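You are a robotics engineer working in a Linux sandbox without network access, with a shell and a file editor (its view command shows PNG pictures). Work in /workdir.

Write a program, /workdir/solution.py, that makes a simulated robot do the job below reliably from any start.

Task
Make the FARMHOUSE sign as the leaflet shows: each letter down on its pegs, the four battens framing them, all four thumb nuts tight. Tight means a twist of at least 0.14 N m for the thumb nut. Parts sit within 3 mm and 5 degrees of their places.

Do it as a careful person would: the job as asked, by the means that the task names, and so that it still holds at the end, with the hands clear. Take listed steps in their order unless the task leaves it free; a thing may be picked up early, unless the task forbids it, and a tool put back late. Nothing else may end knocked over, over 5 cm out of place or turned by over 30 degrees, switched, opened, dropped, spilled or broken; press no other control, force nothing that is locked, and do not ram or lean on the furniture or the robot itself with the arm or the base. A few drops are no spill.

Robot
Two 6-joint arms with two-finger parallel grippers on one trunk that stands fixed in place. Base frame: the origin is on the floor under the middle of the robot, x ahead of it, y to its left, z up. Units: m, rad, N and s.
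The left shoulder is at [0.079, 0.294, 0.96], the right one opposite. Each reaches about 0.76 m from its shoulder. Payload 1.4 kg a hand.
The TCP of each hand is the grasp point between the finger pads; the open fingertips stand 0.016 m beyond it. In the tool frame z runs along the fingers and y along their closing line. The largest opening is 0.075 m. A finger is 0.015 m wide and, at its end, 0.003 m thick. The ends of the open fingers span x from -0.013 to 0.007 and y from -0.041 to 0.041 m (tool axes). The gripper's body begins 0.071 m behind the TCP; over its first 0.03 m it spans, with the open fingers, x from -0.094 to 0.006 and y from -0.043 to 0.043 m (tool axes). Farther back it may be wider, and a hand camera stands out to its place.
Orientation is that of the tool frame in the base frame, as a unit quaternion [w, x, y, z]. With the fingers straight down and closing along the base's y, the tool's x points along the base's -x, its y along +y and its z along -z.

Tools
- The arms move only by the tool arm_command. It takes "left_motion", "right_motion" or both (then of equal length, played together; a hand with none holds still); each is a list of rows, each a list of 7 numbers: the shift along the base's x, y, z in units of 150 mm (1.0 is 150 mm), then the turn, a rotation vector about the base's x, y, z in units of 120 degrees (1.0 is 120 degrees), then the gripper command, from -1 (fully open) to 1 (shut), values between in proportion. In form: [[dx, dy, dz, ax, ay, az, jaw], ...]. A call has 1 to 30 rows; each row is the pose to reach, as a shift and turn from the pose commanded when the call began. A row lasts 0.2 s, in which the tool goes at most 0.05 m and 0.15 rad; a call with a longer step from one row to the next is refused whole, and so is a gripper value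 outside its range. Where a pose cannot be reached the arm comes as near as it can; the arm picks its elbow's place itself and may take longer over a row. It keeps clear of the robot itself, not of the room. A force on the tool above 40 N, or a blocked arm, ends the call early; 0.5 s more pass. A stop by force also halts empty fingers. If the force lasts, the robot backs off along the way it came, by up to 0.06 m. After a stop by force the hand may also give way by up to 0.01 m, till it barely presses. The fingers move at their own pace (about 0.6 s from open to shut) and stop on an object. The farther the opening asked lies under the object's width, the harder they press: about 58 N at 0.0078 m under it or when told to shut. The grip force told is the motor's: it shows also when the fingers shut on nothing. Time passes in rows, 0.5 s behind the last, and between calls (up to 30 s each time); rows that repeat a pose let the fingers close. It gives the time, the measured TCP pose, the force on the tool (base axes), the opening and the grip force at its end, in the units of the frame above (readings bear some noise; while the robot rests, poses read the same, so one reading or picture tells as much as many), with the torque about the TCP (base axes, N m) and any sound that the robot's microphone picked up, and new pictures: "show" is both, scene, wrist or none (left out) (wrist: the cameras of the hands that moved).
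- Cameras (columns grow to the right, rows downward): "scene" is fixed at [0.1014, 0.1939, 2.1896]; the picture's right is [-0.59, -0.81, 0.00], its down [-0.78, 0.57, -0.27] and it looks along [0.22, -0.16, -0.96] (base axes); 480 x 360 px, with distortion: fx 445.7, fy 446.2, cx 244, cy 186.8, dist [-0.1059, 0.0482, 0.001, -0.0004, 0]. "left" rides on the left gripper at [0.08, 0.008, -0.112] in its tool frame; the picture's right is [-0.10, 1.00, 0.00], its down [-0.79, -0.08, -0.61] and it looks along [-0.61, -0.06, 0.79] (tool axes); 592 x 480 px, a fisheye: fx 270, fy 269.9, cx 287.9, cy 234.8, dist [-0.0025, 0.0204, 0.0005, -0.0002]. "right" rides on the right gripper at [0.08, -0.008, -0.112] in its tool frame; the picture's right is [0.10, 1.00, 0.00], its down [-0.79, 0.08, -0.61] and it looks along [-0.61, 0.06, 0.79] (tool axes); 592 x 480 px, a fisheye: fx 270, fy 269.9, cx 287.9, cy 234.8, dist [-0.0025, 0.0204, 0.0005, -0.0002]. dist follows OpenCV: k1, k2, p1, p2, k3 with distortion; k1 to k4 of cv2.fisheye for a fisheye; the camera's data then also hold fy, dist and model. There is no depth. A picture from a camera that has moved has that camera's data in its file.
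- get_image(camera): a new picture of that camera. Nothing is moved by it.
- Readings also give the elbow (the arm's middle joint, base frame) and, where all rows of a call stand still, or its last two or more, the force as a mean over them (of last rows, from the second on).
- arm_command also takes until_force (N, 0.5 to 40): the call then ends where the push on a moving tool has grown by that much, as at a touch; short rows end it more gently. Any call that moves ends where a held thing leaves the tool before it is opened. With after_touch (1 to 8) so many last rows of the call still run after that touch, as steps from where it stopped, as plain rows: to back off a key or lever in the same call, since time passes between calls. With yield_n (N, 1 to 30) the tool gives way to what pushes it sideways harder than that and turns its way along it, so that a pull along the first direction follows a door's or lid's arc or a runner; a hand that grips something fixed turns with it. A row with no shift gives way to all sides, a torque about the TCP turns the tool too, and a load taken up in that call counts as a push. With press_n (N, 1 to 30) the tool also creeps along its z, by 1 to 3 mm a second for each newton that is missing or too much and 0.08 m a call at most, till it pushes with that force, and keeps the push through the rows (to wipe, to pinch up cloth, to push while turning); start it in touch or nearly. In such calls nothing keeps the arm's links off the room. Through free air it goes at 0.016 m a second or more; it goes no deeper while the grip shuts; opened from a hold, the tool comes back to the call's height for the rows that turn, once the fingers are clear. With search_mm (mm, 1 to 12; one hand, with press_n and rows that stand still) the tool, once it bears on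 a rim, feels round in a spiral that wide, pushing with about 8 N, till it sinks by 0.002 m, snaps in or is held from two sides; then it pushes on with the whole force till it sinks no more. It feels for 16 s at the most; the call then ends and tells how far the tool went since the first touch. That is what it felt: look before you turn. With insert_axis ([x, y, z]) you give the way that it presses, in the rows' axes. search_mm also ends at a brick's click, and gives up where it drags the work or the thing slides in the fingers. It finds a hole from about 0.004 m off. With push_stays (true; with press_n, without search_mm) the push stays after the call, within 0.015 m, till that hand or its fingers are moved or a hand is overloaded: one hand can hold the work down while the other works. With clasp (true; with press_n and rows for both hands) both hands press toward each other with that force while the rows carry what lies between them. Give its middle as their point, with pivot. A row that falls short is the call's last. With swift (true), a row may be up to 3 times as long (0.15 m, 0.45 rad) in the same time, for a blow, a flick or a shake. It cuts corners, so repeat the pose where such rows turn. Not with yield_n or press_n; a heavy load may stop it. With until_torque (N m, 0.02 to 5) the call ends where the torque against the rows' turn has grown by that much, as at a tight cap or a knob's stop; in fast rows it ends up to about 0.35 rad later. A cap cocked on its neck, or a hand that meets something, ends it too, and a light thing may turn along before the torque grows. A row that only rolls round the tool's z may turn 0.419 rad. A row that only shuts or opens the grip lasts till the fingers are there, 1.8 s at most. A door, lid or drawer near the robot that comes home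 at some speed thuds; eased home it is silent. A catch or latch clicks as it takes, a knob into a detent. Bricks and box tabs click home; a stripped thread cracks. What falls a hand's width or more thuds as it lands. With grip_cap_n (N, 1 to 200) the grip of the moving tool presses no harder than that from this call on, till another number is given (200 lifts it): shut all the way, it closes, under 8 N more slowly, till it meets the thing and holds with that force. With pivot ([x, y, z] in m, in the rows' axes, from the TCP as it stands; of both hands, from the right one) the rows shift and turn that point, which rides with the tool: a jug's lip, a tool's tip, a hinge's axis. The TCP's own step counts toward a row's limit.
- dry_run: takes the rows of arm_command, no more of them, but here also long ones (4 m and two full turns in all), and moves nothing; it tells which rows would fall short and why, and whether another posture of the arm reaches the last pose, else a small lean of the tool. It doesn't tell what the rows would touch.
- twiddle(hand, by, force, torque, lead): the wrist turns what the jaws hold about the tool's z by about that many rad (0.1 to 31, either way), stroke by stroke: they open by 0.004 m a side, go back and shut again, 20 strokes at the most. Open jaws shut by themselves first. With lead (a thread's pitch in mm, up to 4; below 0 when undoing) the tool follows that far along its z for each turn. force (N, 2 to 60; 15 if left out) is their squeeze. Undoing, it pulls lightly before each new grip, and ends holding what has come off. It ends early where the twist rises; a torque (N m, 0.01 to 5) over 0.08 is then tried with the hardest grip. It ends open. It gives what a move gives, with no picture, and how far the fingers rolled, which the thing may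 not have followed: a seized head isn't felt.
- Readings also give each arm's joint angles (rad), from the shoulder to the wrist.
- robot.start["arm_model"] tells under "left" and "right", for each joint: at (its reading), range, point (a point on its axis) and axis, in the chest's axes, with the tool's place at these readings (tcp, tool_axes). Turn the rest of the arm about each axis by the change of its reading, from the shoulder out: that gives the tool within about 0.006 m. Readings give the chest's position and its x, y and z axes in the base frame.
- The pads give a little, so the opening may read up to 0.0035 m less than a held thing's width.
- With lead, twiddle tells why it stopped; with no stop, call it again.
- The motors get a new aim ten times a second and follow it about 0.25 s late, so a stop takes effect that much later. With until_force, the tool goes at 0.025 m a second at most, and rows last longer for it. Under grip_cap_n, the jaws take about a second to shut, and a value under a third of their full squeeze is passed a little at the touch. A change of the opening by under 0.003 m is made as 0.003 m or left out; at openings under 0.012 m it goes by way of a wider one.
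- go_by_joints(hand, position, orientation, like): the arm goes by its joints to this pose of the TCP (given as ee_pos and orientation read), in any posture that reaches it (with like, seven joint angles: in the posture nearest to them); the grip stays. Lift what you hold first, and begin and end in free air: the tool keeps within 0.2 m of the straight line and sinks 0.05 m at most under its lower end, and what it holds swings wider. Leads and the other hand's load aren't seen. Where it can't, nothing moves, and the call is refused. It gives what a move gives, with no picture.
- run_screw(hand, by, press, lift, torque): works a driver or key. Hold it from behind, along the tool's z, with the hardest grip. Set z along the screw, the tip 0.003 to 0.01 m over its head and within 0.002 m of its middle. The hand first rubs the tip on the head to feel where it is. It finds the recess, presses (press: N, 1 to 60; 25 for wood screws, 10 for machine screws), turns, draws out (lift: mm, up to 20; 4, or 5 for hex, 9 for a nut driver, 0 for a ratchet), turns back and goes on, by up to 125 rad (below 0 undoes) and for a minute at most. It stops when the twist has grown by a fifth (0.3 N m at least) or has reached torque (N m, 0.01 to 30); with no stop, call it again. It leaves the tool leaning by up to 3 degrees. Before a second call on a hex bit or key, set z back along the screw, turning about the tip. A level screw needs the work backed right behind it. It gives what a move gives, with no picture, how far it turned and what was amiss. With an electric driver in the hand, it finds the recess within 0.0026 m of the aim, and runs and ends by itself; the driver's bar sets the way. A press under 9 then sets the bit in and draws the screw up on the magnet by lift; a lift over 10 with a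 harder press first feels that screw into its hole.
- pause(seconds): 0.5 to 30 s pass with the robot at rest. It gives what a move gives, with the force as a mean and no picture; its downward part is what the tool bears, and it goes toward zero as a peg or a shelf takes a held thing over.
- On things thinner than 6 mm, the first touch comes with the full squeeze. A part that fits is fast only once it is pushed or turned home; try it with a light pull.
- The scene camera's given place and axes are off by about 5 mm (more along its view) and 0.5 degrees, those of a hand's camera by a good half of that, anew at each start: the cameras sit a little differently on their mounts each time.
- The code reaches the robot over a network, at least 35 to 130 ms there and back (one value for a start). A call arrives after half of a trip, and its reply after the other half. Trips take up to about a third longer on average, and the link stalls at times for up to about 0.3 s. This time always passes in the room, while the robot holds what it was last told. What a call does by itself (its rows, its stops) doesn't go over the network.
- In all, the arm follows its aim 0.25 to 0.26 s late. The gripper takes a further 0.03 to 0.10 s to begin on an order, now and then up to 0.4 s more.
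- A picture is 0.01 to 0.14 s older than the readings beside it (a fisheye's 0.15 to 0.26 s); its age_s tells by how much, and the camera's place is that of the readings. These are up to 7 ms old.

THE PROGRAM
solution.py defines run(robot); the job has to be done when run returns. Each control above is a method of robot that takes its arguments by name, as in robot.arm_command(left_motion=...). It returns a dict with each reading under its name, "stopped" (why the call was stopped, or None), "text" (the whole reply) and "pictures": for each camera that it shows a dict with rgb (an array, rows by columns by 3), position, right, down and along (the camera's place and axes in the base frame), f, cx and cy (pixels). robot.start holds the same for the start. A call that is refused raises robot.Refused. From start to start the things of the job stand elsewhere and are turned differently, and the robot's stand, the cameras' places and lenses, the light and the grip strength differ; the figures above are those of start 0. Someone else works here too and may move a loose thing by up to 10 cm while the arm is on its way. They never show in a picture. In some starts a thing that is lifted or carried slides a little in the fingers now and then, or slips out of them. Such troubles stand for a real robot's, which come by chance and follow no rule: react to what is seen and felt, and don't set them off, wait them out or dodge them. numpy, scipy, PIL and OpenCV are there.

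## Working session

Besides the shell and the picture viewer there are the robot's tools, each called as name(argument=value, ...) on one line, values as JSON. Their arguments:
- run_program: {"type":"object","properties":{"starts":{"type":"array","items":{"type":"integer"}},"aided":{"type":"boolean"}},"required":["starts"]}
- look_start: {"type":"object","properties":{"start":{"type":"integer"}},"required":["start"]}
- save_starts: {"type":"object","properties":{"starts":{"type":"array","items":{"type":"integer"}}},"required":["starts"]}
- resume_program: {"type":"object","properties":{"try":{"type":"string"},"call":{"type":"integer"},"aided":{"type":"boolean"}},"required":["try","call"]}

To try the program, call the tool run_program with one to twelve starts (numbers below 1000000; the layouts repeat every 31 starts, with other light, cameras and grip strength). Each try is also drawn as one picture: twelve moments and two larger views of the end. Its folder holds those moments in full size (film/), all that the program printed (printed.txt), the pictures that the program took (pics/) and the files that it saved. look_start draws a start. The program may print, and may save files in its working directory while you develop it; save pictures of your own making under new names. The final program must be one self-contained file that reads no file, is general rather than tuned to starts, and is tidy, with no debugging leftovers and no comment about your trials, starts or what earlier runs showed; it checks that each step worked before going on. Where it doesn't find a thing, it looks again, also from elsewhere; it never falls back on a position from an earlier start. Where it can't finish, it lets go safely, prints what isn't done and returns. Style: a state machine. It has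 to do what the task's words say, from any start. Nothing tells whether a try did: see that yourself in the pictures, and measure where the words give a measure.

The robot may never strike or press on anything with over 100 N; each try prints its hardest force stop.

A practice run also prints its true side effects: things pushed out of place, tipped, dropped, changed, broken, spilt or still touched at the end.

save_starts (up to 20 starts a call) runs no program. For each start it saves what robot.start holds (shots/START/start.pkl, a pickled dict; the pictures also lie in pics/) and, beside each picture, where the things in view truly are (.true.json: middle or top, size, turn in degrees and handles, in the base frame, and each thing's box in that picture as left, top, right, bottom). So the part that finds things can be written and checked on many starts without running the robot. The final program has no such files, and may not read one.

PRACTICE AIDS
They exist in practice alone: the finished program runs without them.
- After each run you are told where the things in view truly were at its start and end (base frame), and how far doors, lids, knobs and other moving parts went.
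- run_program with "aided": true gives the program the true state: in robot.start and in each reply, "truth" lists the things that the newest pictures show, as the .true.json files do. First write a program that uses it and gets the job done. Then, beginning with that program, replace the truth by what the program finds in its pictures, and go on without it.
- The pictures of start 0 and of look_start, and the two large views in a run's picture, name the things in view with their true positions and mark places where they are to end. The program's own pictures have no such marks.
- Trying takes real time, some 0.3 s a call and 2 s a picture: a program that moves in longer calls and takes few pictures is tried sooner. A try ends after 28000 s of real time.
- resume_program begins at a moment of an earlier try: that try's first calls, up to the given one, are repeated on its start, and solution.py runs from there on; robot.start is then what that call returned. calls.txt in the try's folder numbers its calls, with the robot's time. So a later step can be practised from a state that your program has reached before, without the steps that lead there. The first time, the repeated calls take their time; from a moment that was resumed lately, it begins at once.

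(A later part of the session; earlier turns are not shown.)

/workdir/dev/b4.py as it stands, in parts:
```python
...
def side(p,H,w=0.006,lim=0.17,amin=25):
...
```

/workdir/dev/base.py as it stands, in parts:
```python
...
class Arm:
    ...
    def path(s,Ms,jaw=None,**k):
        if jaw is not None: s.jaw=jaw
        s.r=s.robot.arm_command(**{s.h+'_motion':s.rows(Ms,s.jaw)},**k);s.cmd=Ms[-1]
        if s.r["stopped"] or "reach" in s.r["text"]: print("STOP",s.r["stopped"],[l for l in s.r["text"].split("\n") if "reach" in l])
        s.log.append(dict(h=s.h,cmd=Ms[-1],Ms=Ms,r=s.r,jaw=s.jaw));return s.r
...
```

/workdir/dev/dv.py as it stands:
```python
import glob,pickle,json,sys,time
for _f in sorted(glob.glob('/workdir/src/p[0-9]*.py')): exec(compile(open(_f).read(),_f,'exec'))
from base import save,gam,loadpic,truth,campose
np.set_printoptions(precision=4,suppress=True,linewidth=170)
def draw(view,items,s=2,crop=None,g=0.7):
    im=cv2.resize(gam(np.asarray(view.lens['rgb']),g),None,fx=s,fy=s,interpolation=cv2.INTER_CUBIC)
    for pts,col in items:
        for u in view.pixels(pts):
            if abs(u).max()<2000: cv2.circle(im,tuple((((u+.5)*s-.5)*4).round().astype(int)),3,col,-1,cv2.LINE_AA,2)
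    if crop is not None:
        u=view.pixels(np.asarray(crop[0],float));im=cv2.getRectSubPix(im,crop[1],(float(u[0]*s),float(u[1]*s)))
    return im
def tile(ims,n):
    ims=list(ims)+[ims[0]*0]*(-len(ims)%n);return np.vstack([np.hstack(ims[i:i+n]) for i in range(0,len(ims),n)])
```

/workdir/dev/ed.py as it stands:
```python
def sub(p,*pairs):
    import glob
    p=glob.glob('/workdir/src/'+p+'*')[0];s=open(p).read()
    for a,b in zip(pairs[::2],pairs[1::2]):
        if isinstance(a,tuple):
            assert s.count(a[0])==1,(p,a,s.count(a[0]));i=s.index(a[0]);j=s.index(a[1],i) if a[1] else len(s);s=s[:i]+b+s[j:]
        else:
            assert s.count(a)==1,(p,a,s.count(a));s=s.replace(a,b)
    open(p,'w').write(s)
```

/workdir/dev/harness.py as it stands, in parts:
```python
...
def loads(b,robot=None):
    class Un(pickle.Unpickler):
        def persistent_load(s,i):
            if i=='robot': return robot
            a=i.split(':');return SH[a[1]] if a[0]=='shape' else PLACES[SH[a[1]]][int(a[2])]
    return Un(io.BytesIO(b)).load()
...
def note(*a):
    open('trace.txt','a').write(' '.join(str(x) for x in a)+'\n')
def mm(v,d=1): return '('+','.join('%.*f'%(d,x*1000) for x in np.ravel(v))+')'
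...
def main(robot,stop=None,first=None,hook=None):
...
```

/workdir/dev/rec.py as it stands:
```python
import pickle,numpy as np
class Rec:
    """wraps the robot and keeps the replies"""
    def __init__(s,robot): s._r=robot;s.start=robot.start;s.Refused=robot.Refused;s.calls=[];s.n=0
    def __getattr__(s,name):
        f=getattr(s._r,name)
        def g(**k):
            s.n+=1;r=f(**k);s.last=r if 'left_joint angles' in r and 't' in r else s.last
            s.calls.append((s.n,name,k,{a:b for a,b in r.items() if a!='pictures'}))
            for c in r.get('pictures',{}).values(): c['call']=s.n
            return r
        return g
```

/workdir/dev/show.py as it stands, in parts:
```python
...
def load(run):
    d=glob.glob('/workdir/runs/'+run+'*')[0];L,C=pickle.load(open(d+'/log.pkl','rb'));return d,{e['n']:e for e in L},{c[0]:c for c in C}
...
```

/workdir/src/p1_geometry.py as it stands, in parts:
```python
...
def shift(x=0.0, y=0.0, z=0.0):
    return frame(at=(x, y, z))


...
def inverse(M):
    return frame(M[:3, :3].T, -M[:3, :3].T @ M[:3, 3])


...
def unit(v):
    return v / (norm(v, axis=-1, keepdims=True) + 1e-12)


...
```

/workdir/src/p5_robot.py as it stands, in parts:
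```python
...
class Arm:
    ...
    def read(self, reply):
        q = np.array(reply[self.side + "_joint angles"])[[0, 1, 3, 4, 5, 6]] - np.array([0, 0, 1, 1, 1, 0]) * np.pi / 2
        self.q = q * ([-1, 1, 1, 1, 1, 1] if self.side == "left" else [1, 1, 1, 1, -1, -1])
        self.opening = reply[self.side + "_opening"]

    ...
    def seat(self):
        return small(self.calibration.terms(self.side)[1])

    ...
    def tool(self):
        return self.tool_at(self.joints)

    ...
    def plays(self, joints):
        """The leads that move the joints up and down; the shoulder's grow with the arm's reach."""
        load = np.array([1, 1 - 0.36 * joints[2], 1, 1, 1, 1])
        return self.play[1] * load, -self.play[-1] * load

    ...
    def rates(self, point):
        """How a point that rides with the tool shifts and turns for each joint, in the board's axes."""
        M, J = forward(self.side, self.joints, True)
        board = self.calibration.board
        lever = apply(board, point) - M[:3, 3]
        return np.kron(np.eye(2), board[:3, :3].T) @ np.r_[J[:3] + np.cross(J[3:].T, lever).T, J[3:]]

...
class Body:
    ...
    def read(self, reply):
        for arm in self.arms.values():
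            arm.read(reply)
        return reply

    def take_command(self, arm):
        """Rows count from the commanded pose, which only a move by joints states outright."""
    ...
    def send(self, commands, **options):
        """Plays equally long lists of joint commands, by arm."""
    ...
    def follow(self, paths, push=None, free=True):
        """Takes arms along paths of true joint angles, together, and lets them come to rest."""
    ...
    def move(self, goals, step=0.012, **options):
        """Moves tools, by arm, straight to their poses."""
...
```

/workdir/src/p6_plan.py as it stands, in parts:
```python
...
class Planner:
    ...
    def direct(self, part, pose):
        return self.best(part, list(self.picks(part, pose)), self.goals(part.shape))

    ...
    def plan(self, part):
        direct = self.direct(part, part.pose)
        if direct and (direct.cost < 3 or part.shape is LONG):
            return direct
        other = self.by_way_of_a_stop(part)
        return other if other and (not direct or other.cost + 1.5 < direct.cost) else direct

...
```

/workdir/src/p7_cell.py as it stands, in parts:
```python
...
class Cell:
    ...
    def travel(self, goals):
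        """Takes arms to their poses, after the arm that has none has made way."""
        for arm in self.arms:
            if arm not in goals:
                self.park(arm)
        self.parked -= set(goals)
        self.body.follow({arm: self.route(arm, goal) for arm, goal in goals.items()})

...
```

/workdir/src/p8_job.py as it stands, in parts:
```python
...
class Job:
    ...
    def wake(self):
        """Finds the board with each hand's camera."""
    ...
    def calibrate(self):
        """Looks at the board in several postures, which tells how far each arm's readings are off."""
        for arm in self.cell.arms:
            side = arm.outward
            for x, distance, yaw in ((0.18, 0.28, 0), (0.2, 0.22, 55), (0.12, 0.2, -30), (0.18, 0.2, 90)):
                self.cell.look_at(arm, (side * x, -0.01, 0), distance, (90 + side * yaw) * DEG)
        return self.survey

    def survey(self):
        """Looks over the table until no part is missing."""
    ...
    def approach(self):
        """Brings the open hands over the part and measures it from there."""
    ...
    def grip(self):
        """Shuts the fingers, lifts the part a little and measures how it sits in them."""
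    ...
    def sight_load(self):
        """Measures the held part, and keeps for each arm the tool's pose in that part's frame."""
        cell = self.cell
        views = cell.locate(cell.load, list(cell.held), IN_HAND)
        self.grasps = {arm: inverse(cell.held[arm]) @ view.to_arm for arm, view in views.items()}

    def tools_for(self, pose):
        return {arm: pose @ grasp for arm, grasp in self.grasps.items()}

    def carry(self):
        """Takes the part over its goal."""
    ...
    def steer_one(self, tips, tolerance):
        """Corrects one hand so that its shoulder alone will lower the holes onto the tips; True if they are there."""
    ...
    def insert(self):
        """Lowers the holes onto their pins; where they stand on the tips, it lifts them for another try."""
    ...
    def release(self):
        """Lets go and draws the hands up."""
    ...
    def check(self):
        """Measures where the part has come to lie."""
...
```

```bash
cd /workdir/dev; cat > i1.py <<'E'
from dv import *
from harness import loads,mm
import os
rows=[]
for d in sorted(glob.glob('/workdir/runs/'+sys.argv[1]+'*')):
    C=pickle.load(open(d+'/ck.pkl','rb'));ns=sorted(C)
    for a,b in zip(ns,ns[1:]):
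        if C[a][2]!='insert': continue
        j=loads(C[a][3]);j2=loads(C[b][3])
        if len(j.grasps)!=1: continue
        (arm,)=j.grasps;pose=j.plan.part.pose;tips=shift(z=ENGAGE[j.plan.part.shape.kind])@j.plan.goal
        holes=j.holes(pose);rates=arm.rates(holes.mean(0));slope=rates[:3,1]/rates[2,1]
        err=j.holes(tips)-holes;h=-err[:,2].mean();miss=-(err+slope*h)[:,:2]
        arm2=j2.cell.body.arms[arm.side]
        # into tool-ish axes: forward = camera direction
        f=unit(arm.tool[:3,0]*[1,1,0])[:2]*-1;R=np.array([f,[-f[1],f[0]]])
        dm=(arm2.tool@inverse(j.grasps[arm]));dd=j.holes(dm)-j.holes(tips)
        rows.append((j.plan.part.shape.kind,C[b][2]=='seat',norm(miss,axis=1).max()))
        if '-v' in sys.argv and j.plan.part.shape.kind==sys.argv[2]:
            print(os.path.basename(d)[4:],a,j.plan.part.shape.name[:5],arm.side[0],'OK ' if C[b][2]=='seat' else '-- ','h%.1f dz%.1f'%(h*1e3,(err[0,2]-err[1,2])*1e3),mm(miss[0]),mm(miss[1]),'p%.0f'%(np.arcsin(-arm.tool[2,0])/DEG),'yaw%.0f'%(np.arctan2(*f[::-1])/DEG),'J3 %.0f'%(arm.q[2]/DEG),'end',mm(dd.mean(0)),np.round((arm2.q-arm.q)*1e3).astype(int))
for k in('letter','short batten'):
    r=np.array([(x[1],x[2]*1e3) for x in rows if x[0]==k])
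    for lo,hi in((0,.7),(.7,1),(1,1.3),(1.3,1.7),(1.7,9)):
        m=(r[:,1]>=lo)&(r[:,1]<hi);print(k,lo,hi,int(r[m,0].sum()),'/',m.sum())
E
python3 i1.py 019 "short batten" -v
```

```text
start0 316 short r --  h5.3 dz2.4 (-0.3,0.2) (1.6,0.2) p27 yaw90 J3 36 end (3.1,11.8,2.5) [  1  19   2 -56  -2  -4]
start0 327 short r --  h5.3 dz1.5 (-0.3,1.9) (-0.3,1.9) p27 yaw91 J3 35 end (2.5,14.4,3.4) [  0  17   0 -56   0  -2]
start0 338 short r --  h6.1 dz0.1 (1.5,-0.3) (0.8,-0.3) p28 yaw91 J3 37 end (2.3,1.1,-2.3) [ -4  30   3 -16   7   0]
start0 345 short r --  h6.2 dz-0.2 (0.7,0.4) (-0.6,0.4) p28 yaw91 J3 36 end (1.4,9.8,1.4) [  0  23   2 -43   4   0]
start0 352 short r --  h5.3 dz1.6 (-0.8,-1.2) (-0.2,-1.2) p28 yaw91 J3 37 end (1.3,9.9,2.0) [  0  21   0 -52   5   4]
start0 357 short r --  h4.3 dz0.6 (0.7,0.5) (0.7,0.5) p29 yaw91 J3 38 end (3.5,7.6,0.6) [ -2  21   3 -39  -2   0]
start0 368 short r --  h4.2 dz1.0 (-0.8,1.3) (-0.8,1.3) p29 yaw90 J3 37 end (-0.6,9.0,0.7) [  0  19   5 -42   7  -4]
start0 375 short r --  h3.8 dz2.1 (-0.6,-0.2) (0.1,-0.2) p29 yaw90 J3 38 end (0.1,7.8,1.2) [  0  18   2 -38   8   0]
start0 380 short r --  h2.8 dz-1.9 (1.1,-0.8) (0.9,-0.8) p26 yaw91 J3 35 end (2.7,0.5,-2.5) [ -2  21  -4 -10  -2   2]
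start0 409 short r --  h3.2 dz-0.2 (0.5,1.2) (0.8,1.2) p9 yaw90 J3 14 end (1.3,0.3,-0.4) [-2 10  2 -3  0  0]
start0 416 short r --  h3.6 dz-0.6 (0.8,-1.0) (0.3,-1.0) p9 yaw90 J3 14 end (0.5,-2.0,-1.3) [ 0 14  2 -4 -1  0]
start0 425 short r --  h2.9 dz-1.0 (-0.3,-1.2) (-0.9,-1.2) p9 yaw90 J3 13 end (-0.6,-2.5,-1.2) [ 0 12  2 -3 -2 -3]
start0 430 short r --  h3.3 dz0.1 (-0.4,0.6) (-0.6,0.6) p9 yaw90 J3 13 end (0.1,2.4,-1.9) [-2 16  0 -9  3  0]
start0 437 short r OK  h3.6 dz-0.1 (-0.8,0.2) (-0.8,0.2) p9 yaw90 J3 13 end (-0.4,0.1,-8.3) [ -1  28  11 -32   0   0]
start0 463 short l --  h3.2 dz1.3 (0.0,0.1) (0.2,0.0) p10 yaw90 J3 12 end (-0.6,-1.1,-1.0) [ 0 12  0 -2  3  3]
start0 468 short l OK  h2.3 dz0.3 (-0.5,0.6) (-0.7,0.6) p9 yaw90 J3 11 end (0.6,-0.4,-8.6) [  0  25   9 -24  -7   0]
start17 409 short r OK  h4.0 dz0.0 (-0.8,0.3) (-1.3,0.3) p39 yaw90 J3 42 end (-1.4,1.8,-7.0) [  2  37   4 -34  -3  -3]
start17 435 short l --  h2.2 dz-0.6 (-0.2,-0.5) (-0.6,-0.5) p9 yaw90 J3 -2 end (-1.5,-0.5,-0.8) [ 0  8  1 -4  6  1]
start17 442 short l --  h3.5 dz-0.0 (0.7,1.0) (0.3,1.0) p9 yaw91 J3 -3 end (-0.6,0.5,-1.4) [ 0 12  2 -4  5  0]
start17 449 short l --  h2.8 dz0.6 (-0.6,-1.6) (-0.8,-1.6) p9 yaw90 J3 -3 end (-0.0,-1.7,-0.5) [ -2   5   9 -10   2   4]
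start17 460 short l --  h4.0 dz-0.6 (0.3,-0.7) (0.8,-0.7) p9 yaw90 J3 -3 end (0.9,-1.6,-1.4) [-1 17 -1  0  0  0]
start17 467 short l --  h2.4 dz0.4 (-0.5,-0.2) (-0.3,-0.2) p8 yaw90 J3 -4 end (-0.2,1.8,-0.6) [  0   7   2 -10   0   0]
start17 470 short l --  h4.5 dz-2.5 (0.5,-1.3) (0.5,-1.3) p8 yaw90 J3 -5 end (1.0,-1.3,0.0) [ 0 14  0 -2 -2  2]
start17 481 short l --  h5.6 dz0.4 (-0.6,2.1) (-1.0,2.1) p9 yaw91 J3 -4 end (-0.5,1.0,-2.0) [-1 19  2 -3  0  0]
start17 486 short l --  h6.7 dz0.4 (0.0,-1.9) (0.1,-1.9) p9 yaw90 J3 -3 end (1.6,-1.1,-1.4) [-2 23  0 -5 -3 -1]
start17 491 short l --  h5.0 dz1.0 (0.3,0.2) (0.3,0.2) p10 yaw90 J3 -3 end (1.6,1.2,-2.8) [-2 22  0 -8  0  7]
start17 522 short l --  h2.9 dz-0.3 (-0.1,-0.2) (-0.4,-0.2) p10 yaw91 J3 -1 end (-0.1,0.7,-1.3) [ 0 17 -7  0  0  0]
start17 527 short l --  h4.3 dz-1.6 (-0.2,-1.0) (0.3,-1.1) p9 yaw90 J3 -3 end (0.7,-1.4,-1.4) [ 0 14  2 -5 -3  2]
start17 532 short l --  h5.1 dz1.4 (-0.2,-1.4) (-0.3,-1.4) p11 yaw90 J3 -1 end (0.4,-0.8,-1.9) [ 0 19  2 -7 -3  0]
start17 541 short l --  h6.8 dz1.1 (0.3,0.6) (0.7,0.5) p10 yaw90 J3 -3 end (1.1,2.4,-2.2) [ -2  25   0 -10   2  -4]
start17 546 short l --  h4.1 dz-1.5 (-0.9,-0.2) (-0.8,-0.2) p8 yaw90 J3 -5 end (-0.8,0.7,0.5) [ 0 12 -4  0  0 -2]
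start17 551 short l --  h6.1 dz0.1 (0.7,0.8) (0.6,0.8) p10 yaw91 J3 -3 end (2.8,1.5,-3.7) [ -2  26   2 -11  -6   0]
start17 558 short l OK  h6.6 dz0.2 (0.4,-0.5) (0.2,-0.5) p10 yaw91 J3 -3 end (0.8,0.2,-9.6) [ -1  40   5 -24   0   0]
start2 320 short r OK  h2.6 dz0.1 (0.2,-0.2) (0.3,-0.2) p9 yaw90 J3 15 end (0.3,1.3,-8.7) [  1  31   3 -25   0   3]
start2 344 short l --  h2.7 dz-0.2 (-0.9,0.7) (-0.7,0.7) p10 yaw90 J3 15 end (-0.7,0.3,-1.4) [-2  8  7 -9  4  5]
start2 353 short l OK  h1.7 dz1.7 (0.5,1.2) (0.6,1.2) p10 yaw90 J3 15 end (1.3,0.9,-8.0) [  1  28   5 -22  -7  -4]
start3 410 short l --  h2.6 dz-0.7 (0.0,-0.6) (-0.4,-0.6) p9 yaw90 J3 -1 end (-0.2,-0.3,-1.5) [ 0 11  0 -7  0  0]
start3 419 short l OK  h3.6 dz0.7 (0.2,1.6) (0.1,1.6) p10 yaw90 J3 -1 end (1.0,0.4,-8.8) [  0  25  12 -23  -5   0]
start3 445 short r --  h3.6 dz-0.2 (0.7,-0.3) (0.9,-0.3) p9 yaw90 J3 -0 end (1.4,-1.0,-0.6) [-2 13  2 -3  0 -5]
start3 450 short r OK  h4.6 dz0.2 (0.0,0.0) (-0.1,0.0) p9 yaw90 J3 -0 end (-1.0,0.6,-8.6) [  2  28  10 -27   0  -3]
start5 410 short r --  h3.2 dz-0.5 (-0.1,-1.5) (-0.2,-1.5) p9 yaw90 J3 -22 end (-0.3,-2.2,-0.3) [ 0  7  3 -3  2  4]
start5 417 short r --  h4.8 dz0.3 (0.6,0.1) (-0.0,0.1) p10 yaw90 J3 -23 end (0.4,-1.6,-0.6) [ 0 11  3  0  0  1]
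start5 426 short r --  h2.8 dz-0.3 (0.3,-1.1) (0.2,-1.1) p9 yaw90 J3 -22 end (0.2,-1.5,-0.6) [ 0  8  0 -2  0  0]
start5 431 short r --  h3.8 dz0.3 (0.3,0.8) (-0.5,0.8) p10 yaw90 J3 -23 end (-0.6,3.2,-1.2) [  0  11   1 -11   2   0]
start5 438 short r --  h4.2 dz-0.8 (-0.7,-1.6) (-0.6,-1.6) p9 yaw90 J3 -23 end (-1.1,-2.6,-0.6) [ 1  9  4 -3  0  0]
start5 449 short r --  h2.8 dz-1.0 (0.2,-0.5) (0.2,-0.5) p9 yaw90 J3 -24 end (0.4,-0.7,-0.3) [ 0  7  1 -3 -2 -4]
start5 456 short r --  h2.4 dz-0.5 (-0.2,0.3) (-0.1,0.2) p9 yaw90 J3 -24 end (0.4,-0.3,-0.9) [ 0  7  2 -3 -3 -2]
start5 463 short r --  h4.2 dz-0.0 (-0.3,-1.6) (-0.1,-1.6) p9 yaw90 J3 -23 end (-0.1,3.0,-1.3) [  0  12   7 -25  -2   0]
start5 468 short r --  h5.4 dz1.0 (1.3,1.2) (0.4,1.2) p10 yaw90 J3 -23 end (1.7,2.6,-1.0) [ 0 14  1 -7 -5  0]
start5 495 short r --  h3.7 dz-0.4 (0.8,-0.3) (0.6,-0.3) p10 yaw90 J3 -23 end (0.3,-0.1,-1.0) [ 0 11  0 -4  2  0]
start5 500 short r OK  h4.0 dz0.3 (-0.5,-0.3) (-0.3,-0.3) p10 yaw90 J3 -23 end (-1.6,-0.1,-8.2) [  2  21  12 -24   2   3]
start5 527 short l OK  h6.6 dz0.3 (0.3,0.4) (-0.1,0.4) p20 yaw90 J3 4 end (-0.3,1.1,-4.2) [  0  26   2 -12   3   4]
start8 323 short r --  h5.3 dz0.5 (-0.4,-0.1) (0.1,-0.1) p10 yaw90 J3 -6 end (0.6,1.0,0.6) [-1 11  2 -5  0 -1]
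start8 328 short r --  h3.2 dz-0.3 (0.4,0.7) (0.3,0.7) p10 yaw90 J3 -7 end (1.1,3.1,0.9) [ 0  5  2 -9  0  2]
start8 335 short r OK  h3.8 dz-0.0 (0.2,-1.2) (-0.2,-1.2) p10 yaw90 J3 -6 end (1.0,-0.5,-7.1) [  0  23   7 -25  -4   0]
start8 369 short l OK  h2.4 dz0.2 (0.3,1.5) (0.3,1.5) p-10 yaw89 J3 -41 end (-1.3,-2.4,-14.3) [ -1  24  34 -35   5   3]
start8 393 short l --  h4.5 dz-0.3 (-0.5,0.7) (-0.6,0.7) p10 yaw90 J3 -3 end (1.0,3.5,0.0) [ -2  10   4 -14   2   2]
start8 402 short l OK  h2.9 dz-1.0 (-0.4,-0.5) (-0.2,-0.5) p10 yaw90 J3 -3 end (-0.8,0.0,-8.8) [  0  23  12 -28   3  -2]
letter 0 0.7 14 / 23
letter 0.7 1 7 / 11
letter 1 1.3 16 / 27
letter 1.3 1.7 15 / 20
letter 1.7 9 2 / 8
short batten 0 0.7 6 / 16
short batten 0.7 1 2 / 13
short batten 1 1.3 1 / 7
short batten 1.3 1.7 4 / 16
short batten 1.7 9 0 / 6
```

```bash
cd /workdir; cat > dev/ih2.py <<'E'
from dv import *
from harness import note,mm,ST
def hook(job,R):
    cell,body,tb=job.cell,job.body,job.table
    job.wake();job.calibrate();job.survey()
    rng=np.random.default_rng(int(abs(R.start['left_ee_pos'][0])*1e4))
    for kind,N in(('short batten',9),('letter',6)):
        ps=[p for p in tb.parts if p.shape.kind==kind and p.pose is not None]
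        pls=[x for x in (job.planner.direct(p,p.pose) for p in ps) if x]
        job.plan=min(pls,key=lambda x:x.cost)
        job.approach();job.grip();job.carry();(arm,)=job.grasps;part=job.plan.part
        for k in range(N):
            tips=shift(z=ENGAGE[kind])@job.plan.goal
            off=[0,1.5,3][k%3]*MM*np.array([np.cos(2.4*k),np.sin(2.4*k)])
            for step in range(4):
                job.sight_load();e=job.holes(shift(*off,3*MM)@tips)-job.holes(part.pose)
                if norm(e[:,:2],axis=1).max()<1.5*MM and abs(e[:,2]).max()<3*MM or step==3: break
                body.move(job.tools_for(shift(*off,3*MM)@tips),0.003)
            e=job.holes(part.pose)-job.holes(tips);t0=R.last['t']
            r=body.read(R.arm_command(**{arm.side+'_motion':[[0,0,0,0,0,0,1.0]]*2},press_n=10,search_mm=4,insert_axis=[0,0,-1]))
            d=job.holes(arm.tool@inverse(job.grasps[arm]))-job.holes(tips)
            note('TRIAL',kind[:5],arm.side[0],'p%.0f'%(np.arcsin(-arm.tool[2,0])/DEG),mm(e[0]),mm(e[1]),'->',mm(d[0]),mm(d[1]),'dt%.1f'%(r['t']-t0),r['stopped'],'|',[l for l in r['text'].split('\n') if not l.startswith(('left_','right_','t:','chest'))])
            if k==N-1: break
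            rise=max(-d[:,2].mean(),0)+22*MM;n=int(rise/0.008)+1
            body.read(R.arm_command(**{arm.side+'_motion':[[0,0,rise*(i+1)/n/.15,0,0,0,1.0] for i in range(n)]}))
            body.take_command(arm)
        body.read(R.arm_command(**{arm.side+'_motion':[[0,0,0,0,0,0,1-2*(arm.opening+.008)/.075]]*3}));arm.jaw=1-2*(arm.opening)/.075
        body.read(R.arm_command(**{arm.side+'_motion':[[0,0,.012*(i+1)/.15,0,0,0,arm.jaw] for i in range(4)]}))
        body.take_command(arm);part.pose=job.plan.goal;cell.load,cell.held=None,{}
        try: job.check()
        except Trouble as t: note('TRIAL',t)
E
cat > solution.py <<'E'
import sys; sys.path.insert(0,'/workdir/dev')
import harness,ih2
def run(robot):
    harness.main(robot,hook=ih2.hook)
E
```

```text
(no output)
```

run_program(starts=[0,5,17])

```text
start 0: the program crashed; ended at 463 s after 186 calls; force stops 0; side effects: fs a is still touched; picture: runs/020_start0/film.png
truly, at the start (base frame, m): short batten middle [0.357, 0.276, 0.747], turned -176.0 degrees; tin f letter middle [0.359, 0.346, 0.747], turned -106.0 degrees; tin a letter middle [0.292, 0.166, 0.746], turned -94.0 degrees; long batten middle [0.574, -0.093, 0.747], turned -90.0 degrees; tin r letter middle [0.481, 0.33, 0.746], turned 19.0 degrees; tin h letter middle [0.258, -0.02, 0.746], turned -164.0 degrees; short batten middle [0.572, -0.472, 0.747], turned -47.0 degrees; tin o letter middle [0.302, -0.501, 0.746], turned -9.0 degrees; tin u letter middle [0.292, -0.415, 0.746], turned -93.0 degrees; long batten middle [0.524, -0.073, 0.747], turned -90.0 degrees; tin s letter middle [0.27, -0.183, 0.746], turned -122.0 degrees; tin e letter middle [0.274, -0.272, 0.746], turned 67.0 degrees; tin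 m letter middle [0.299, 0.089, 0.746], turned -152.0 degrees; thumb nut middle [0.585, 0.27, 0.747], turned 115.0 degrees; thumb nut middle [0.623, -0.237, 0.739], turned 11.0 degrees; thumb nut middle [0.596, 0.365, 0.739], turned -70.0 degrees
truly, at the end (base frame, m): short batten middle [0.395, 0.257, 0.747], turned -175.0 degrees; tin f letter middle [0.36, 0.347, 0.747], turned -106.0 degrees; tin a letter middle [0.412, 0.092, 0.779], turned -83.0 degrees; long batten middle [0.575, -0.093, 0.747], turned -90.0 degrees; tin r letter middle [0.482, 0.33, 0.746], turned 19.0 degrees; tin h letter middle [0.259, -0.02, 0.746], turned -165.0 degrees; short batten middle [0.572, -0.472, 0.747], turned -47.0 degrees; tin o letter middle [0.302, -0.501, 0.746], turned -9.0 degrees; tin u letter middle [0.292, -0.415, 0.746], turned -93.0 degrees; long batten middle [0.525, -0.073, 0.747], turned -90.0 degrees; tin s letter middle [0.271, -0.183, 0.746], turned -123.0 degrees; tin e letter middle [0.275, -0.272, 0.746], turned 67.0 degrees; tin m letter middle [0.3, 0.089, 0.746], turned -152.0 degrees; thumb nut middle [0.586, 0.27, 0.747], turned 115.0 degrees; thumb nut middle [0.623, -0.237, 0.739], turned 11.0 degrees; thumb nut middle [0.596, 0.365, 0.739], turned -70.0 degrees
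Traceback (most recent call last):
  File "solution.py", line 4, in run
    harness.main(robot,hook=ih2.hook)
    ~~~~~~~~~~~~^^^^^^^^^^^^^^^^^^^^^
  File "/workdir/dev/harness.py", line 79, in main
    if hook: hook(job,R)
             ~~~~^^^^^^^
  File "/workdir/dev/ih2.py", line 16, in hook
    job.sight_load();e=job.holes(shift(*off,3*MM)@tips)-job.holes(part.pose)
    ~~~~~~~~~~~~~~^^
  File "/workdir/src/p8_job.py", line 137, in sight_load
    views = cell.locate(cell.load, list(cell.held), IN_HAND)
  File "/workdir/src/p7_cell.py", line 72, in locate
    raise Lost(part)
dv.Lost: the A does not show where it should be

start 5: the program crashed; ended at 129 s after 66 calls; force stops 0; side effects: fs short1 is still touched; picture: runs/020_start5/film.png
truly, at the start (base frame, m): short batten middle [0.572, 0.448, 0.747], turned -89.0 degrees; tin f letter middle [0.352, 0.171, 0.747], turned 71.0 degrees; tin a letter middle [0.418, 0.437, 0.746], turned -55.0 degrees; long batten middle [0.674, 0.007, 0.747], turned -90.0 degrees; tin r letter middle [0.392, 0.349, 0.746], turned -87.0 degrees; tin h letter middle [0.392, 0.1, 0.746], turned -85.0 degrees; short batten middle [0.38, -0.399, 0.747], turned -154.0 degrees; tin o letter middle [0.387, -0.319, 0.746], turned -100.0 degrees; tin u letter middle [0.526, -0.421, 0.744], turned 108.0 degrees; long batten middle [0.624, 0.027, 0.747], turned -90.0 degrees; tin s letter middle [0.392, -0.066, 0.746], turned -86.0 degrees; tin e letter middle [0.392, -0.232, 0.746], turned -88.0 degrees; tin m letter middle [0.392, 0.017, 0.746], turned -92.0 degrees; thumb nut middle [0.744, 0.373, 0.739], turned -71.0 degrees; thumb nut middle [0.775, -0.31, 0.739], turned 63.0 degrees; thumb nut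 middle [0.51, 0.425, 0.747], turned -91.0 degrees
truly, at the end (base frame, m): short batten middle [0.572, 0.448, 0.747], turned -89.0 degrees; tin f letter middle [0.352, 0.171, 0.747], turned 71.0 degrees; tin a letter middle [0.418, 0.437, 0.746], turned -55.0 degrees; long batten middle [0.674, 0.007, 0.747], turned -90.0 degrees; tin r letter middle [0.392, 0.349, 0.746], turned -87.0 degrees; tin h letter middle [0.392, 0.1, 0.746], turned -85.0 degrees; short batten middle [0.509, -0.273, 0.778], turned 179.0 degrees; tin o letter middle [0.387, -0.319, 0.746], turned -100.0 degrees; tin u letter middle [0.526, -0.421, 0.744], turned 108.0 degrees; long batten middle [0.624, 0.027, 0.747], turned -90.0 degrees; tin s letter middle [0.392, -0.066, 0.746], turned -86.0 degrees; tin e letter middle [0.392, -0.232, 0.746], turned -88.0 degrees; tin m letter middle [0.392, 0.017, 0.746], turned -92.0 degrees; thumb nut middle [0.744, 0.373, 0.739], turned -71.0 degrees; thumb nut middle [0.775, -0.31, 0.739], turned 63.0 degrees; thumb nut middle [0.51, 0.425, 0.747], turned -91.0 degrees
Traceback (most recent call last):
  File "solution.py", line 4, in run
    harness.main(robot,hook=ih2.hook)
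    ~~~~~~~~~~~~^^^^^^^^^^^^^^^^^^^^^
  File "/workdir/dev/harness.py", line 79, in main
    if hook: hook(job,R)
             ~~~~^^^^^^^
  File "/workdir/dev/ih2.py", line 16, in hook
    job.sight_load();e=job.holes(shift(*off,3*MM)@tips)-job.holes(part.pose)
    ~~~~~~~~~~~~~~^^
  File "/workdir/src/p8_job.py", line 137, in sight_load
    views = cell.locate(cell.load, list(cell.held), IN_HAND)
  File "/workdir/src/p7_cell.py", line 72, in locate
    raise Lost(part)
dv.Lost: the short batten does not show where it should be

start 17: the program crashed; ended at 152 s after 72 calls; force stops 0; side effects: fs short1 is still touched; picture: runs/020_start17/film.png
truly, at the start (base frame, m): short batten middle [0.467, 0.315, 0.747], turned 0.0 degrees; tin f letter middle [0.342, 0.133, 0.746], turned -88.0 degrees; tin a letter middle [0.475, 0.413, 0.742], turned 64.0 degrees; long batten middle [0.624, -0.043, 0.747], turned -90.0 degrees; tin r letter middle [0.333, 0.358, 0.746], turned 101.0 degrees; tin h letter middle [0.342, 0.05, 0.746], turned -85.0 degrees; short batten middle [0.607, -0.441, 0.747], turned 51.0 degrees; tin o letter middle [0.343, -0.102, 0.746], turned 179.0 degrees; tin u letter middle [0.322, -0.351, 0.746], turned -2.0 degrees; long batten middle [0.574, -0.023, 0.747], turned -90.0 degrees; tin s letter middle [0.355, -0.436, 0.746], turned 17.0 degrees; tin e letter middle [0.342, -0.282, 0.746], turned -88.0 degrees; tin m letter middle [0.326, -0.023, 0.746], turned -9.0 degrees; thumb nut middle [0.637, 0.313, 0.747], turned -135.0 degrees; thumb nut middle [0.73, -0.284, 0.739], turned -39.0 degrees; thumb nut middle [0.575, 0.438, 0.741], turned 157.0 degrees
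truly, at the end (base frame, m): short batten middle [0.467, 0.315, 0.747], turned 0.0 degrees; tin f letter middle [0.342, 0.133, 0.746], turned -88.0 degrees; tin a letter middle [0.475, 0.414, 0.742], turned 64.0 degrees; long batten middle [0.624, -0.043, 0.747], turned -90.0 degrees; tin r letter middle [0.333, 0.358, 0.746], turned 101.0 degrees; tin h letter middle [0.342, 0.05, 0.746], turned -85.0 degrees; short batten middle [0.436, -0.325, 0.771], turned -2.0 degrees; tin o letter middle [0.343, -0.102, 0.746], turned 179.0 degrees; tin u letter middle [0.322, -0.351, 0.746], turned -2.0 degrees; long batten middle [0.574, -0.023, 0.747], turned -90.0 degrees; tin s letter middle [0.355, -0.436, 0.746], turned 17.0 degrees; tin e letter middle [0.34, -0.282, 0.746], turned -91.0 degrees; tin m letter middle [0.326, -0.023, 0.746], turned -9.0 degrees; thumb nut middle [0.637, 0.313, 0.747], turned -135.0 degrees; thumb nut middle [0.73, -0.284, 0.739], turned -39.0 degrees; thumb nut middle [0.575, 0.438, 0.741], turned 157.0 degrees
Traceback (most recent call last):
  File "solution.py", line 4, in run
    harness.main(robot,hook=ih2.hook)
    ~~~~~~~~~~~~^^^^^^^^^^^^^^^^^^^^^
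  File "/workdir/dev/harness.py", line 79, in main
    if hook: hook(job,R)
             ~~~~^^^^^^^
  File "/workdir/dev/ih2.py", line 16, in hook
    job.sight_load();e=job.holes(shift(*off,3*MM)@tips)-job.holes(part.pose)
    ~~~~~~~~~~~~~~^^
  File "/workdir/src/p8_job.py", line 137, in sight_load
    views = cell.locate(cell.load, list(cell.held), IN_HAND)
  File "/workdir/src/p7_cell.py", line 72, in locate
    raise Lost(part)
dv.Lost: the short batten does not show where it should be
```

```bash
cd /workdir; grep -h "TRIAL\|!!" runs/020*/trace.txt | cut -c1-330
```

```text
TRIAL short l p10 (-0.3,-0.4,3.0) (-0.3,-0.4,3.1) -> (-0.2,1.1,-30.0) (1.2,1.1,-29.0) dt19.4 None | ["left joints allow a turn about the tool's z of: [2.269, -1.92]", 'the left tool went since the first touch: [0.0006, -0.0002, -0.0003]']
TRIAL short l p10 (-1.6,1.6,3.0) (-1.6,1.6,2.9) -> (-1.8,2.3,-0.3) (-0.8,2.3,1.1) dt18.0 None | ["left joints allow a turn about the tool's z of: [2.269, -1.92]", 'the left tool went since the first touch: [0.0005, -0.0002, -0.0016]']
TRIAL short l p6 (0.6,-1.1,3.9) (0.3,-1.1,4.8) -> (-0.2,-0.2,-24.2) (0.7,-0.3,-25.5) dt19.6 None | ["left joints allow a turn about the tool's z of: [2.269, -1.92]", 'the left tool went since the first touch: [-0.0002, 0.0001, -0.0034]']
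TRIAL short l p7 (0.2,-2.1,2.4) (0.2,-2.1,1.1) -> (-0.5,-1.2,-1.6) (-0.9,-1.2,-0.7) dt18.2 None | ["left joints allow a turn about the tool's z of: [2.269, -1.92]", 'the left tool went since the first touch: [0.0007, -0.0002, -0.0007]']
TRIAL short l p10 (-1.4,-0.6,2.8) (-2.3,-0.7,5.3) -> (-0.7,2.6,-30.9) (-2.2,2.2,-21.8) dt20.7 None | ["left joints allow a turn about the tool's z of: [2.269, -1.92]", 'the left tool went since the first touch: [0.0006, -0.0001, -0.0017]']
TRIAL short l p8 (4.0,0.1,4.4) (3.5,0.1,4.5) -> (5.7,0.3,1.1) (3.5,0.3,1.2) dt18.0 None | ["left joints allow a turn about the tool's z of: [2.269, -1.92]", 'the left tool went since the first touch: [0.0009, 0.0, -0.0022]']
TRIAL short l p11 (-0.6,-0.9,2.3) (-1.0,-0.9,4.6) -> (0.1,1.6,-32.1) (-0.5,1.2,-22.6) dt20.7 None | ["left joints allow a turn about the tool's z of: [2.269, -1.92]", 'the left tool went since the first touch: [0.0007, -0.0001, -0.0017]']
TRIAL short l p15 (-1.0,-2.5,3.0) (-1.4,-2.5,3.8) -> (1.4,9.8,-5.3) (2.3,9.2,6.3) dt19.5 None | ["left joints allow a turn about the tool's z of: [2.269, -1.92]", 'the left tool went since the first touch: [0.0011, -0.0001, -0.0017]']
TRIAL short l p29 (3.0,-0.4,2.9) (3.1,-0.4,1.9) -> (6.9,9.2,-15.9) (5.9,6.2,10.3) dt19.0 None | ["left joints allow a turn about the tool's z of: [2.443, -1.745]", 'the left tool went since the first touch: [0.0025, -0.0001, -0.0021]']
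!! Lost the short batten does not show where it should be 149
TRIAL the short batten does not show where it should be
TRIAL lette l p9 (0.1,0.2,2.3) (-0.2,0.3,2.4) -> (2.0,0.4,-15.7) (2.2,0.3,-15.1) dt19.1 None | ["left joints allow a turn about the tool's z of: [0.873, -3.316]", 'the left tool went since the first touch: [0.0004, -0.0004, -0.0003]']
TRIAL lette l p11 (-2.1,0.8,2.4) (-2.1,0.8,2.2) -> (-0.6,0.5,-2.8) (-0.1,0.3,-1.8) dt18.3 None | ["left joints allow a turn about the tool's z of: [0.873, -3.316]", 'the left tool went since the first touch: [0.0011, -0.0003, -0.0007]']
TRIAL lette l p17 (0.6,-3.2,3.4) (0.7,-3.2,3.4) -> (8.2,7.0,-13.0) (7.7,6.8,-7.5) dt17.4 stopped in row 2 (left hand): it sank and bears again, or is held from two sides; the commanded pose is now the measured one | ["left joints allow a turn about the tool's z of: [0.873, -3.316]", 'the left tool went since the first touch: [0.
TRIAL short r p47 (-0.5,0.4,3.8) (-0.5,0.4,4.0) -> (2.1,4.5,-38.9) (2.5,3.9,-27.8) dt19.6 None | ["right joints allow a turn about the tool's z of: [2.094, -2.094]", 'the right tool went since the first touch: [0.0009, -0.0004, -0.0017]']
TRIAL short r p15 (0.8,-0.4,2.8) (1.4,-0.4,3.1) -> (-0.2,-0.8,-17.5) (0.8,-1.4,-6.3) dt6.9 stopped in row 2 (right hand): it sank and bears again, or is held from two sides; the commanded pose is now the measured one | ["right joints allow a turn about the tool's z of: [1.92, -2.094]", 'the right tool went since the first touch:
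```

```bash
cd /workdir; cat > dev/x5.py <<'E'
from ed import sub
sub('p5',
('''        if travel[2] <= 0.001:''','''        self.last_way = np.zeros(6)'''),
'''        resting = (travel <= 0.001) & ((np.arange(6) == 2) | (push is not None))
        command = np.where(resting, self.q + np.mean(self.plays(aim), 0), command)
''',
('''        if push is not None:
            extra''','''        return list(np.clip(commands'''),
'''        if push is not None:
            commands += [command + share * self.strain(np.r_[push, 0, 0, 0]) for share in (0.33, 0.67, 1)]
''',
'''    def rates(self, point):''','''    def strain(self, wrench):
        """What a force and a torque at the tool, in the board's axes, add to the joints' commands."""
        return self.rates(self.tool[:3, 3]).T @ wrench / STIFFNESS

    def rates(self, point):''',
'''    def allows(self, arm, tool):''','''    def stir(self, arms, force, twist):
        """Lets tools that bear on something push once round sideways, and twist to and fro."""
        wrenches = [np.r_[force * np.cos(angle), force * np.sin(angle), 0, 0, 0, twist * np.sin(2 * angle + force)]
                    for angle in np.arange(0, 391, 30) * DEG] + [np.zeros(6)]
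        self.send({arm: [arm.command + arm.strain(wrench) for wrench in wrenches] for arm in arms})

    def allows(self, arm, tool):''')
E
cd dev; python3 x5.py; cd ..
cat > dev/ih2.py <<'E'
from dv import *
from harness import note,mm,ST
def hook(job,R):
    cell,body,tb=job.cell,job.body,job.table
    job.wake();job.calibrate();job.survey()
    for kind,N in(('letter',6),('short batten',12)):
        ps=[p for p in tb.parts if p.shape.kind==kind and p.pose is not None]
        pls=[x for x in (job.planner.direct(p,p.pose) for p in ps) if x]
        job.plan=min(pls,key=lambda x:x.cost)
        job.approach();job.grip();job.carry();(arm,)=job.grasps;part=job.plan.part
        for k in range(N):
            tips=shift(z=ENGAGE[kind])@job.plan.goal
            off=[0,1.5,2.5][k%3]*MM*np.array([np.cos(2.4*k),np.sin(2.4*k)])
            for step in range(4):
                job.sight_load()
                if step==3 or job.steer_one(shift(*off)@tips,1.8*MM): break
            holes=job.holes(part.pose);rates=arm.rates(holes.mean(0));slope=rates[:3,1]/rates[2,1]
            e=holes-job.holes(tips);e=e-slope*e[:,2].mean();t0=R.last['t']
            over=job.tools_for(tips)[arm];drop=min(over[2,3]-arm.tool[2,3],-.5*MM)
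            start=arm.joints+np.eye(6)[1]*drop/rates[2,1];F=(3.5,5)[k//3%2]
            body.follow({arm:list(np.linspace(arm.joints,start,4)[1:])},push=-F*UP)
            out=[]
            for f in(0,1.5,2.2,3,3.8):
                if f: body.stir([arm],f,.12*f)
                d=job.holes(arm.tool@inverse(job.grasps[arm]))-job.holes(tips);out.append(mm(d.mean(0)))
                if d[:,2].mean()<-3.7*MM and F<4 or d[:,2].mean()<-4.5*MM: break
            home=job.tools_for(shift(z=-10*MM)@tips);body.move(home,0.004,free=False)
            d=job.holes(arm.tool@inverse(job.grasps[arm]))-job.holes(tips)
            note('TRIAL',kind[:5],arm.side[0],'p%.0f'%(np.arcsin(-over[2,0])/DEG),'F',F,mm(e[0,:2]),mm(e[1,:2]),'->',*out,'=>',mm(d[:,2]),'IN' if d[:,2].max()<-6*MM else 'OUT')
            if k==N-1: break
            body.move(job.tools_for(shift(z=9*MM)@tips),0.005,free=False)
        try:
            job.seat();job.release();job.check()
        except Trouble as t: note('TRIAL',t)
E
```

```text
(no output)
```

run_program(starts=[0,5,17,3])

```text
start 0: the program crashed; ended at 218 s after 115 calls; force stops 0; side effects: none; picture: runs/021_start0/film.png
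truly, at the start (base frame, m): short batten middle [0.357, 0.276, 0.747], turned -176.0 degrees; tin f letter middle [0.359, 0.346, 0.747], turned -106.0 degrees; tin a letter middle [0.292, 0.166, 0.746], turned -94.0 degrees; long batten middle [0.574, -0.093, 0.747], turned -90.0 degrees; tin r letter middle [0.481, 0.33, 0.746], turned 19.0 degrees; tin h letter middle [0.258, -0.02, 0.746], turned -164.0 degrees; short batten middle [0.572, -0.472, 0.747], turned -47.0 degrees; tin o letter middle [0.302, -0.501, 0.746], turned -9.0 degrees; tin u letter middle [0.292, -0.415, 0.746], turned -93.0 degrees; long batten middle [0.524, -0.073, 0.747], turned -90.0 degrees; tin s letter middle [0.27, -0.183, 0.746], turned -122.0 degrees; tin e letter middle [0.274, -0.272, 0.746], turned 67.0 degrees; tin m letter middle [0.299, 0.089, 0.746], turned -152.0 degrees; thumb nut middle [0.585, 0.27, 0.747], turned 115.0 degrees; thumb nut middle [0.623, -0.237, 0.739], turned 11.0 degrees; thumb nut middle [0.596, 0.365, 0.739], turned -70.0 degrees
truly, at the end (base frame, m): short batten middle [0.408, 0.228, 0.747], turned -179.0 degrees; tin f letter middle [0.359, 0.346, 0.747], turned -106.0 degrees; tin a letter middle [0.416, 0.097, 0.756], turned -91.0 degrees; long batten middle [0.574, -0.093, 0.747], turned -90.0 degrees; tin r letter middle [0.481, 0.33, 0.746], turned 19.0 degrees; tin h letter middle [0.258, -0.02, 0.746], turned -164.0 degrees; short batten middle [0.572, -0.472, 0.747], turned -47.0 degrees; tin o letter middle [0.302, -0.501, 0.746], turned -9.0 degrees; tin u letter middle [0.292, -0.415, 0.746], turned -93.0 degrees; long batten middle [0.524, -0.073, 0.747], turned -90.0 degrees; tin s letter middle [0.27, -0.183, 0.746],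 turned -122.0 degrees; tin e letter middle [0.274, -0.272, 0.746], turned 67.0 degrees; tin m letter middle [0.299, 0.089, 0.746], turned -152.0 degrees; thumb nut middle [0.585, 0.27, 0.747], turned 115.0 degrees; thumb nut middle [0.623, -0.237, 0.739], turned 11.0 degrees; thumb nut middle [0.596, 0.365, 0.739], turned -70.0 degrees
Traceback (most recent call last):
  File "solution.py", line 4, in run
    harness.main(robot,hook=ih2.hook)
    ~~~~~~~~~~~~^^^^^^^^^^^^^^^^^^^^^
  File "/workdir/dev/harness.py", line 79, in main
    if hook: hook(job,R)
             ~~~~^^^^^^^
  File "/workdir/dev/ih2.py", line 10, in hook
    job.approach();job.grip();job.carry();(arm,)=job.grasps;part=job.plan.part
    ~~~~~~~~~~~~^^
  File "/workdir/dev/harness.py", line 72, in g
    try: return f(s)
                ~^^^
  File "/workdir/src/p8_job.py", line 110, in approach
    views = self.cell.locate(part, holds)
  File "/workdir/src/p7_cell.py", line 72, in locate
    raise Lost(part)
dv.Lost: the short batten does not show where it should be

start 5: the program ran to its end; ended at 458 s after 258 calls; force stops 0; side effects: none; picture: runs/021_start5/film.png
truly, at the start (base frame, m): short batten middle [0.572, 0.448, 0.747], turned -89.0 degrees; tin f letter middle [0.352, 0.171, 0.747], turned 71.0 degrees; tin a letter middle [0.418, 0.437, 0.746], turned -55.0 degrees; long batten middle [0.674, 0.007, 0.747], turned -90.0 degrees; tin r letter middle [0.392, 0.349, 0.746], turned -87.0 degrees; tin h letter middle [0.392, 0.1, 0.746], turned -85.0 degrees; short batten middle [0.38, -0.399, 0.747], turned -154.0 degrees; tin o letter middle [0.387, -0.319, 0.746], turned -100.0 degrees; tin u letter middle [0.526, -0.421, 0.744], turned 108.0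 degrees; long batten middle [0.624, 0.027, 0.747], turned -90.0 degrees; tin s letter middle [0.392, -0.066, 0.746], turned -86.0 degrees; tin e letter middle [0.392, -0.232, 0.746], turned -88.0 degrees; tin m letter middle [0.392, 0.017, 0.746], turned -92.0 degrees; thumb nut middle [0.744, 0.373, 0.739], turned -71.0 degrees; thumb nut middle [0.775, -0.31, 0.739], turned 63.0 degrees; thumb nut middle [0.51, 0.425, 0.747], turned -91.0 degrees
truly, at the end (base frame, m): short batten middle [0.572, 0.45, 0.747], turned -89.0 degrees; tin f letter middle [0.351, 0.171, 0.747], turned 72.0 degrees; tin a letter middle [0.517, 0.197, 0.756], turned -91.0 degrees; long batten middle [0.674, 0.007, 0.747], turned -90.0 degrees; tin r letter middle [0.392, 0.349, 0.746], turned -87.0 degrees; tin h letter middle [0.392, 0.1, 0.746], turned -85.0 degrees; short batten middle [0.525, -0.299, 0.747], turned 180.0 degrees; tin o letter middle [0.387, -0.319, 0.746], turned -100.0 degrees; tin u letter middle [0.526, -0.422, 0.744], turned 108.0 degrees; long batten middle [0.624, 0.027, 0.747], turned -90.0 degrees; tin s letter middle [0.392, -0.066, 0.746], turned -86.0 degrees; tin e letter middle [0.392, -0.232, 0.746], turned -88.0 degrees; tin m letter middle [0.392, 0.017, 0.746], turned -92.0 degrees; thumb nut middle [0.744, 0.373, 0.739], turned -71.0 degrees; thumb nut middle [0.775, -0.31, 0.739], turned 63.0 degrees; thumb nut middle [0.51, 0.425, 0.747], turned -91.0 degrees

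start 17: the program crashed; ended at 113 s after 55 calls; force stops 0; side effects: none; picture: runs/021_start17/film.png
truly, at the start (base frame, m): short batten middle [0.467, 0.315, 0.747], turned 0.0 degrees; tin f letter middle [0.342, 0.133, 0.746], turned -88.0 degrees; tin a letter middle [0.475, 0.413, 0.742], turned 64.0 degrees; long batten middle [0.624, -0.043, 0.747], turned -90.0 degrees; tin r letter middle [0.333, 0.358, 0.746], turned 101.0 degrees; tin h letter middle [0.342, 0.05, 0.746], turned -85.0 degrees; short batten middle [0.607, -0.441, 0.747], turned 51.0 degrees; tin o letter middle [0.343, -0.102, 0.746], turned 179.0 degrees; tin u letter middle [0.322, -0.351, 0.746], turned -2.0 degrees; long batten middle [0.574, -0.023, 0.747], turned -90.0 degrees; tin s letter middle [0.355, -0.436, 0.746], turned 17.0 degrees; tin e letter middle [0.342, -0.282, 0.746], turned -88.0 degrees; tin m letter middle [0.326, -0.023, 0.746], turned -9.0 degrees; thumb nut middle [0.637, 0.313, 0.747], turned -135.0 degrees; thumb nut middle [0.73, -0.284, 0.739], turned -39.0 degrees; thumb nut middle [0.575, 0.438, 0.741], turned 157.0 degrees
truly, at the end (base frame, m): short batten middle [0.467, 0.315, 0.747], turned 0.0 degrees; tin f letter middle [0.342, 0.133, 0.746], turned -88.0 degrees; tin a letter middle [0.475, 0.413, 0.742], turned 64.0 degrees; long batten middle [0.624, -0.043, 0.747], turned -90.0 degrees; tin r letter middle [0.333, 0.358, 0.746], turned 101.0 degrees; tin h letter middle [0.342, 0.05, 0.746], turned -85.0 degrees; short batten middle [0.607, -0.441, 0.747], turned 51.0 degrees; tin o letter middle [0.332, -0.13, 0.746], turned 179.0 degrees; tin u letter middle [0.322, -0.351, 0.746], turned -2.0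 degrees; long batten middle [0.574, -0.023, 0.747], turned -90.0 degrees; tin s letter middle [0.355, -0.436, 0.746], turned 17.0 degrees; tin e letter middle [0.342, -0.282, 0.746], turned -88.0 degrees; tin m letter middle [0.326, -0.023, 0.746], turned -9.0 degrees; thumb nut middle [0.637, 0.313, 0.747], turned -135.0 degrees; thumb nut middle [0.73, -0.284, 0.739], turned -39.0 degrees; thumb nut middle [0.575, 0.438, 0.741], turned 157.0 degrees
Traceback (most recent call last):
  File "solution.py", line 4, in run
    harness.main(robot,hook=ih2.hook)
    ~~~~~~~~~~~~^^^^^^^^^^^^^^^^^^^^^
  File "/workdir/dev/harness.py", line 79, in main
    if hook: hook(job,R)
             ~~~~^^^^^^^
  File "/workdir/dev/ih2.py", line 10, in hook
    job.approach();job.grip();job.carry();(arm,)=job.grasps;part=job.plan.part
    ~~~~~~~~~~~~^^
  File "/workdir/dev/harness.py", line 72, in g
    try: return f(s)
                ~^^^
  File "/workdir/src/p8_job.py", line 110, in approach
    views = self.cell.locate(part, holds)
  File "/workdir/src/p7_cell.py", line 72, in locate
    raise Lost(part)
dv.Lost: the O does not show where it should be

start 3: the program ran to its end; ended at 377 s after 234 calls; force stops 0; side effects: none; picture: runs/021_start3/film.png
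truly, at the start (base frame, m): short batten middle [0.5, 0.415, 0.744], turned 13.0 degrees; tin f letter middle [0.342, 0.133, 0.746], turned -88.0 degrees; tin a letter middle [0.341, 0.245, 0.746], turned -128.0 degrees; long batten middle [0.624, 0.043, 0.747], turned -90.0 degrees; tin r letter middle [0.375, 0.381, 0.746], turned -104.0 degrees; tin h letter middle [0.342, 0.05, 0.746], turned -85.0 degrees; short batten middle [0.474, -0.364, 0.747], turned -6.0 degrees; tin o letter middle [0.303, -0.237, 0.746], turned -139.0 degrees; tin u letter middle [0.317, -0.38, 0.746], turned 123.0 degrees; long batten middle [0.684, -0.115, 0.739], turned 89.0 degrees; tin s letter middle [0.342, -0.116, 0.746], turned -86.0 degrees; tin e letter middle [0.426, -0.444, 0.746], turned 79.0 degrees; tin m letter middle [0.349, -0.027, 0.746], turned -83.0 degrees; thumb nut middle [0.706, 0.317, 0.739], turned 134.0 degrees; thumb nut middle [0.589, -0.369, 0.747], turned -96.0 degrees; thumb nut middle [0.497, 0.321, 0.747], turned 52.0 degrees
truly, at the end (base frame, m): short batten middle [0.471, 0.241, 0.758], turned 2.0 degrees; tin f letter middle [0.342, 0.133, 0.746], turned -88.0 degrees; tin a letter middle [0.341, 0.245, 0.746], turned -128.0 degrees; long batten middle [0.624, 0.043, 0.747], turned -90.0 degrees; tin r letter middle [0.375, 0.381, 0.746], turned -104.0 degrees; tin h letter middle [0.342, 0.05, 0.746], turned -85.0 degrees; short batten middle [0.474, -0.364, 0.747], turned -6.0 degrees; tin o letter middle [0.303, -0.237, 0.746], turned -139.0 degrees; tin u letter middle [0.317, -0.38, 0.746], turned 123.0 degrees; long batten middle [0.684, -0.115, 0.739], turned 89.0 degrees; tin s letter middle [0.463, -0.214, 0.756], turned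 -90.0 degrees; tin e letter middle [0.426, -0.444, 0.746], turned 78.0 degrees; tin m letter middle [0.349, -0.027, 0.746], turned -83.0 degrees; thumb nut middle [0.706, 0.317, 0.739], turned 134.0 degrees; thumb nut middle [0.589, -0.369, 0.747], turned -96.0 degrees; thumb nut middle [0.497, 0.321, 0.747], turned 52.0 degrees
```

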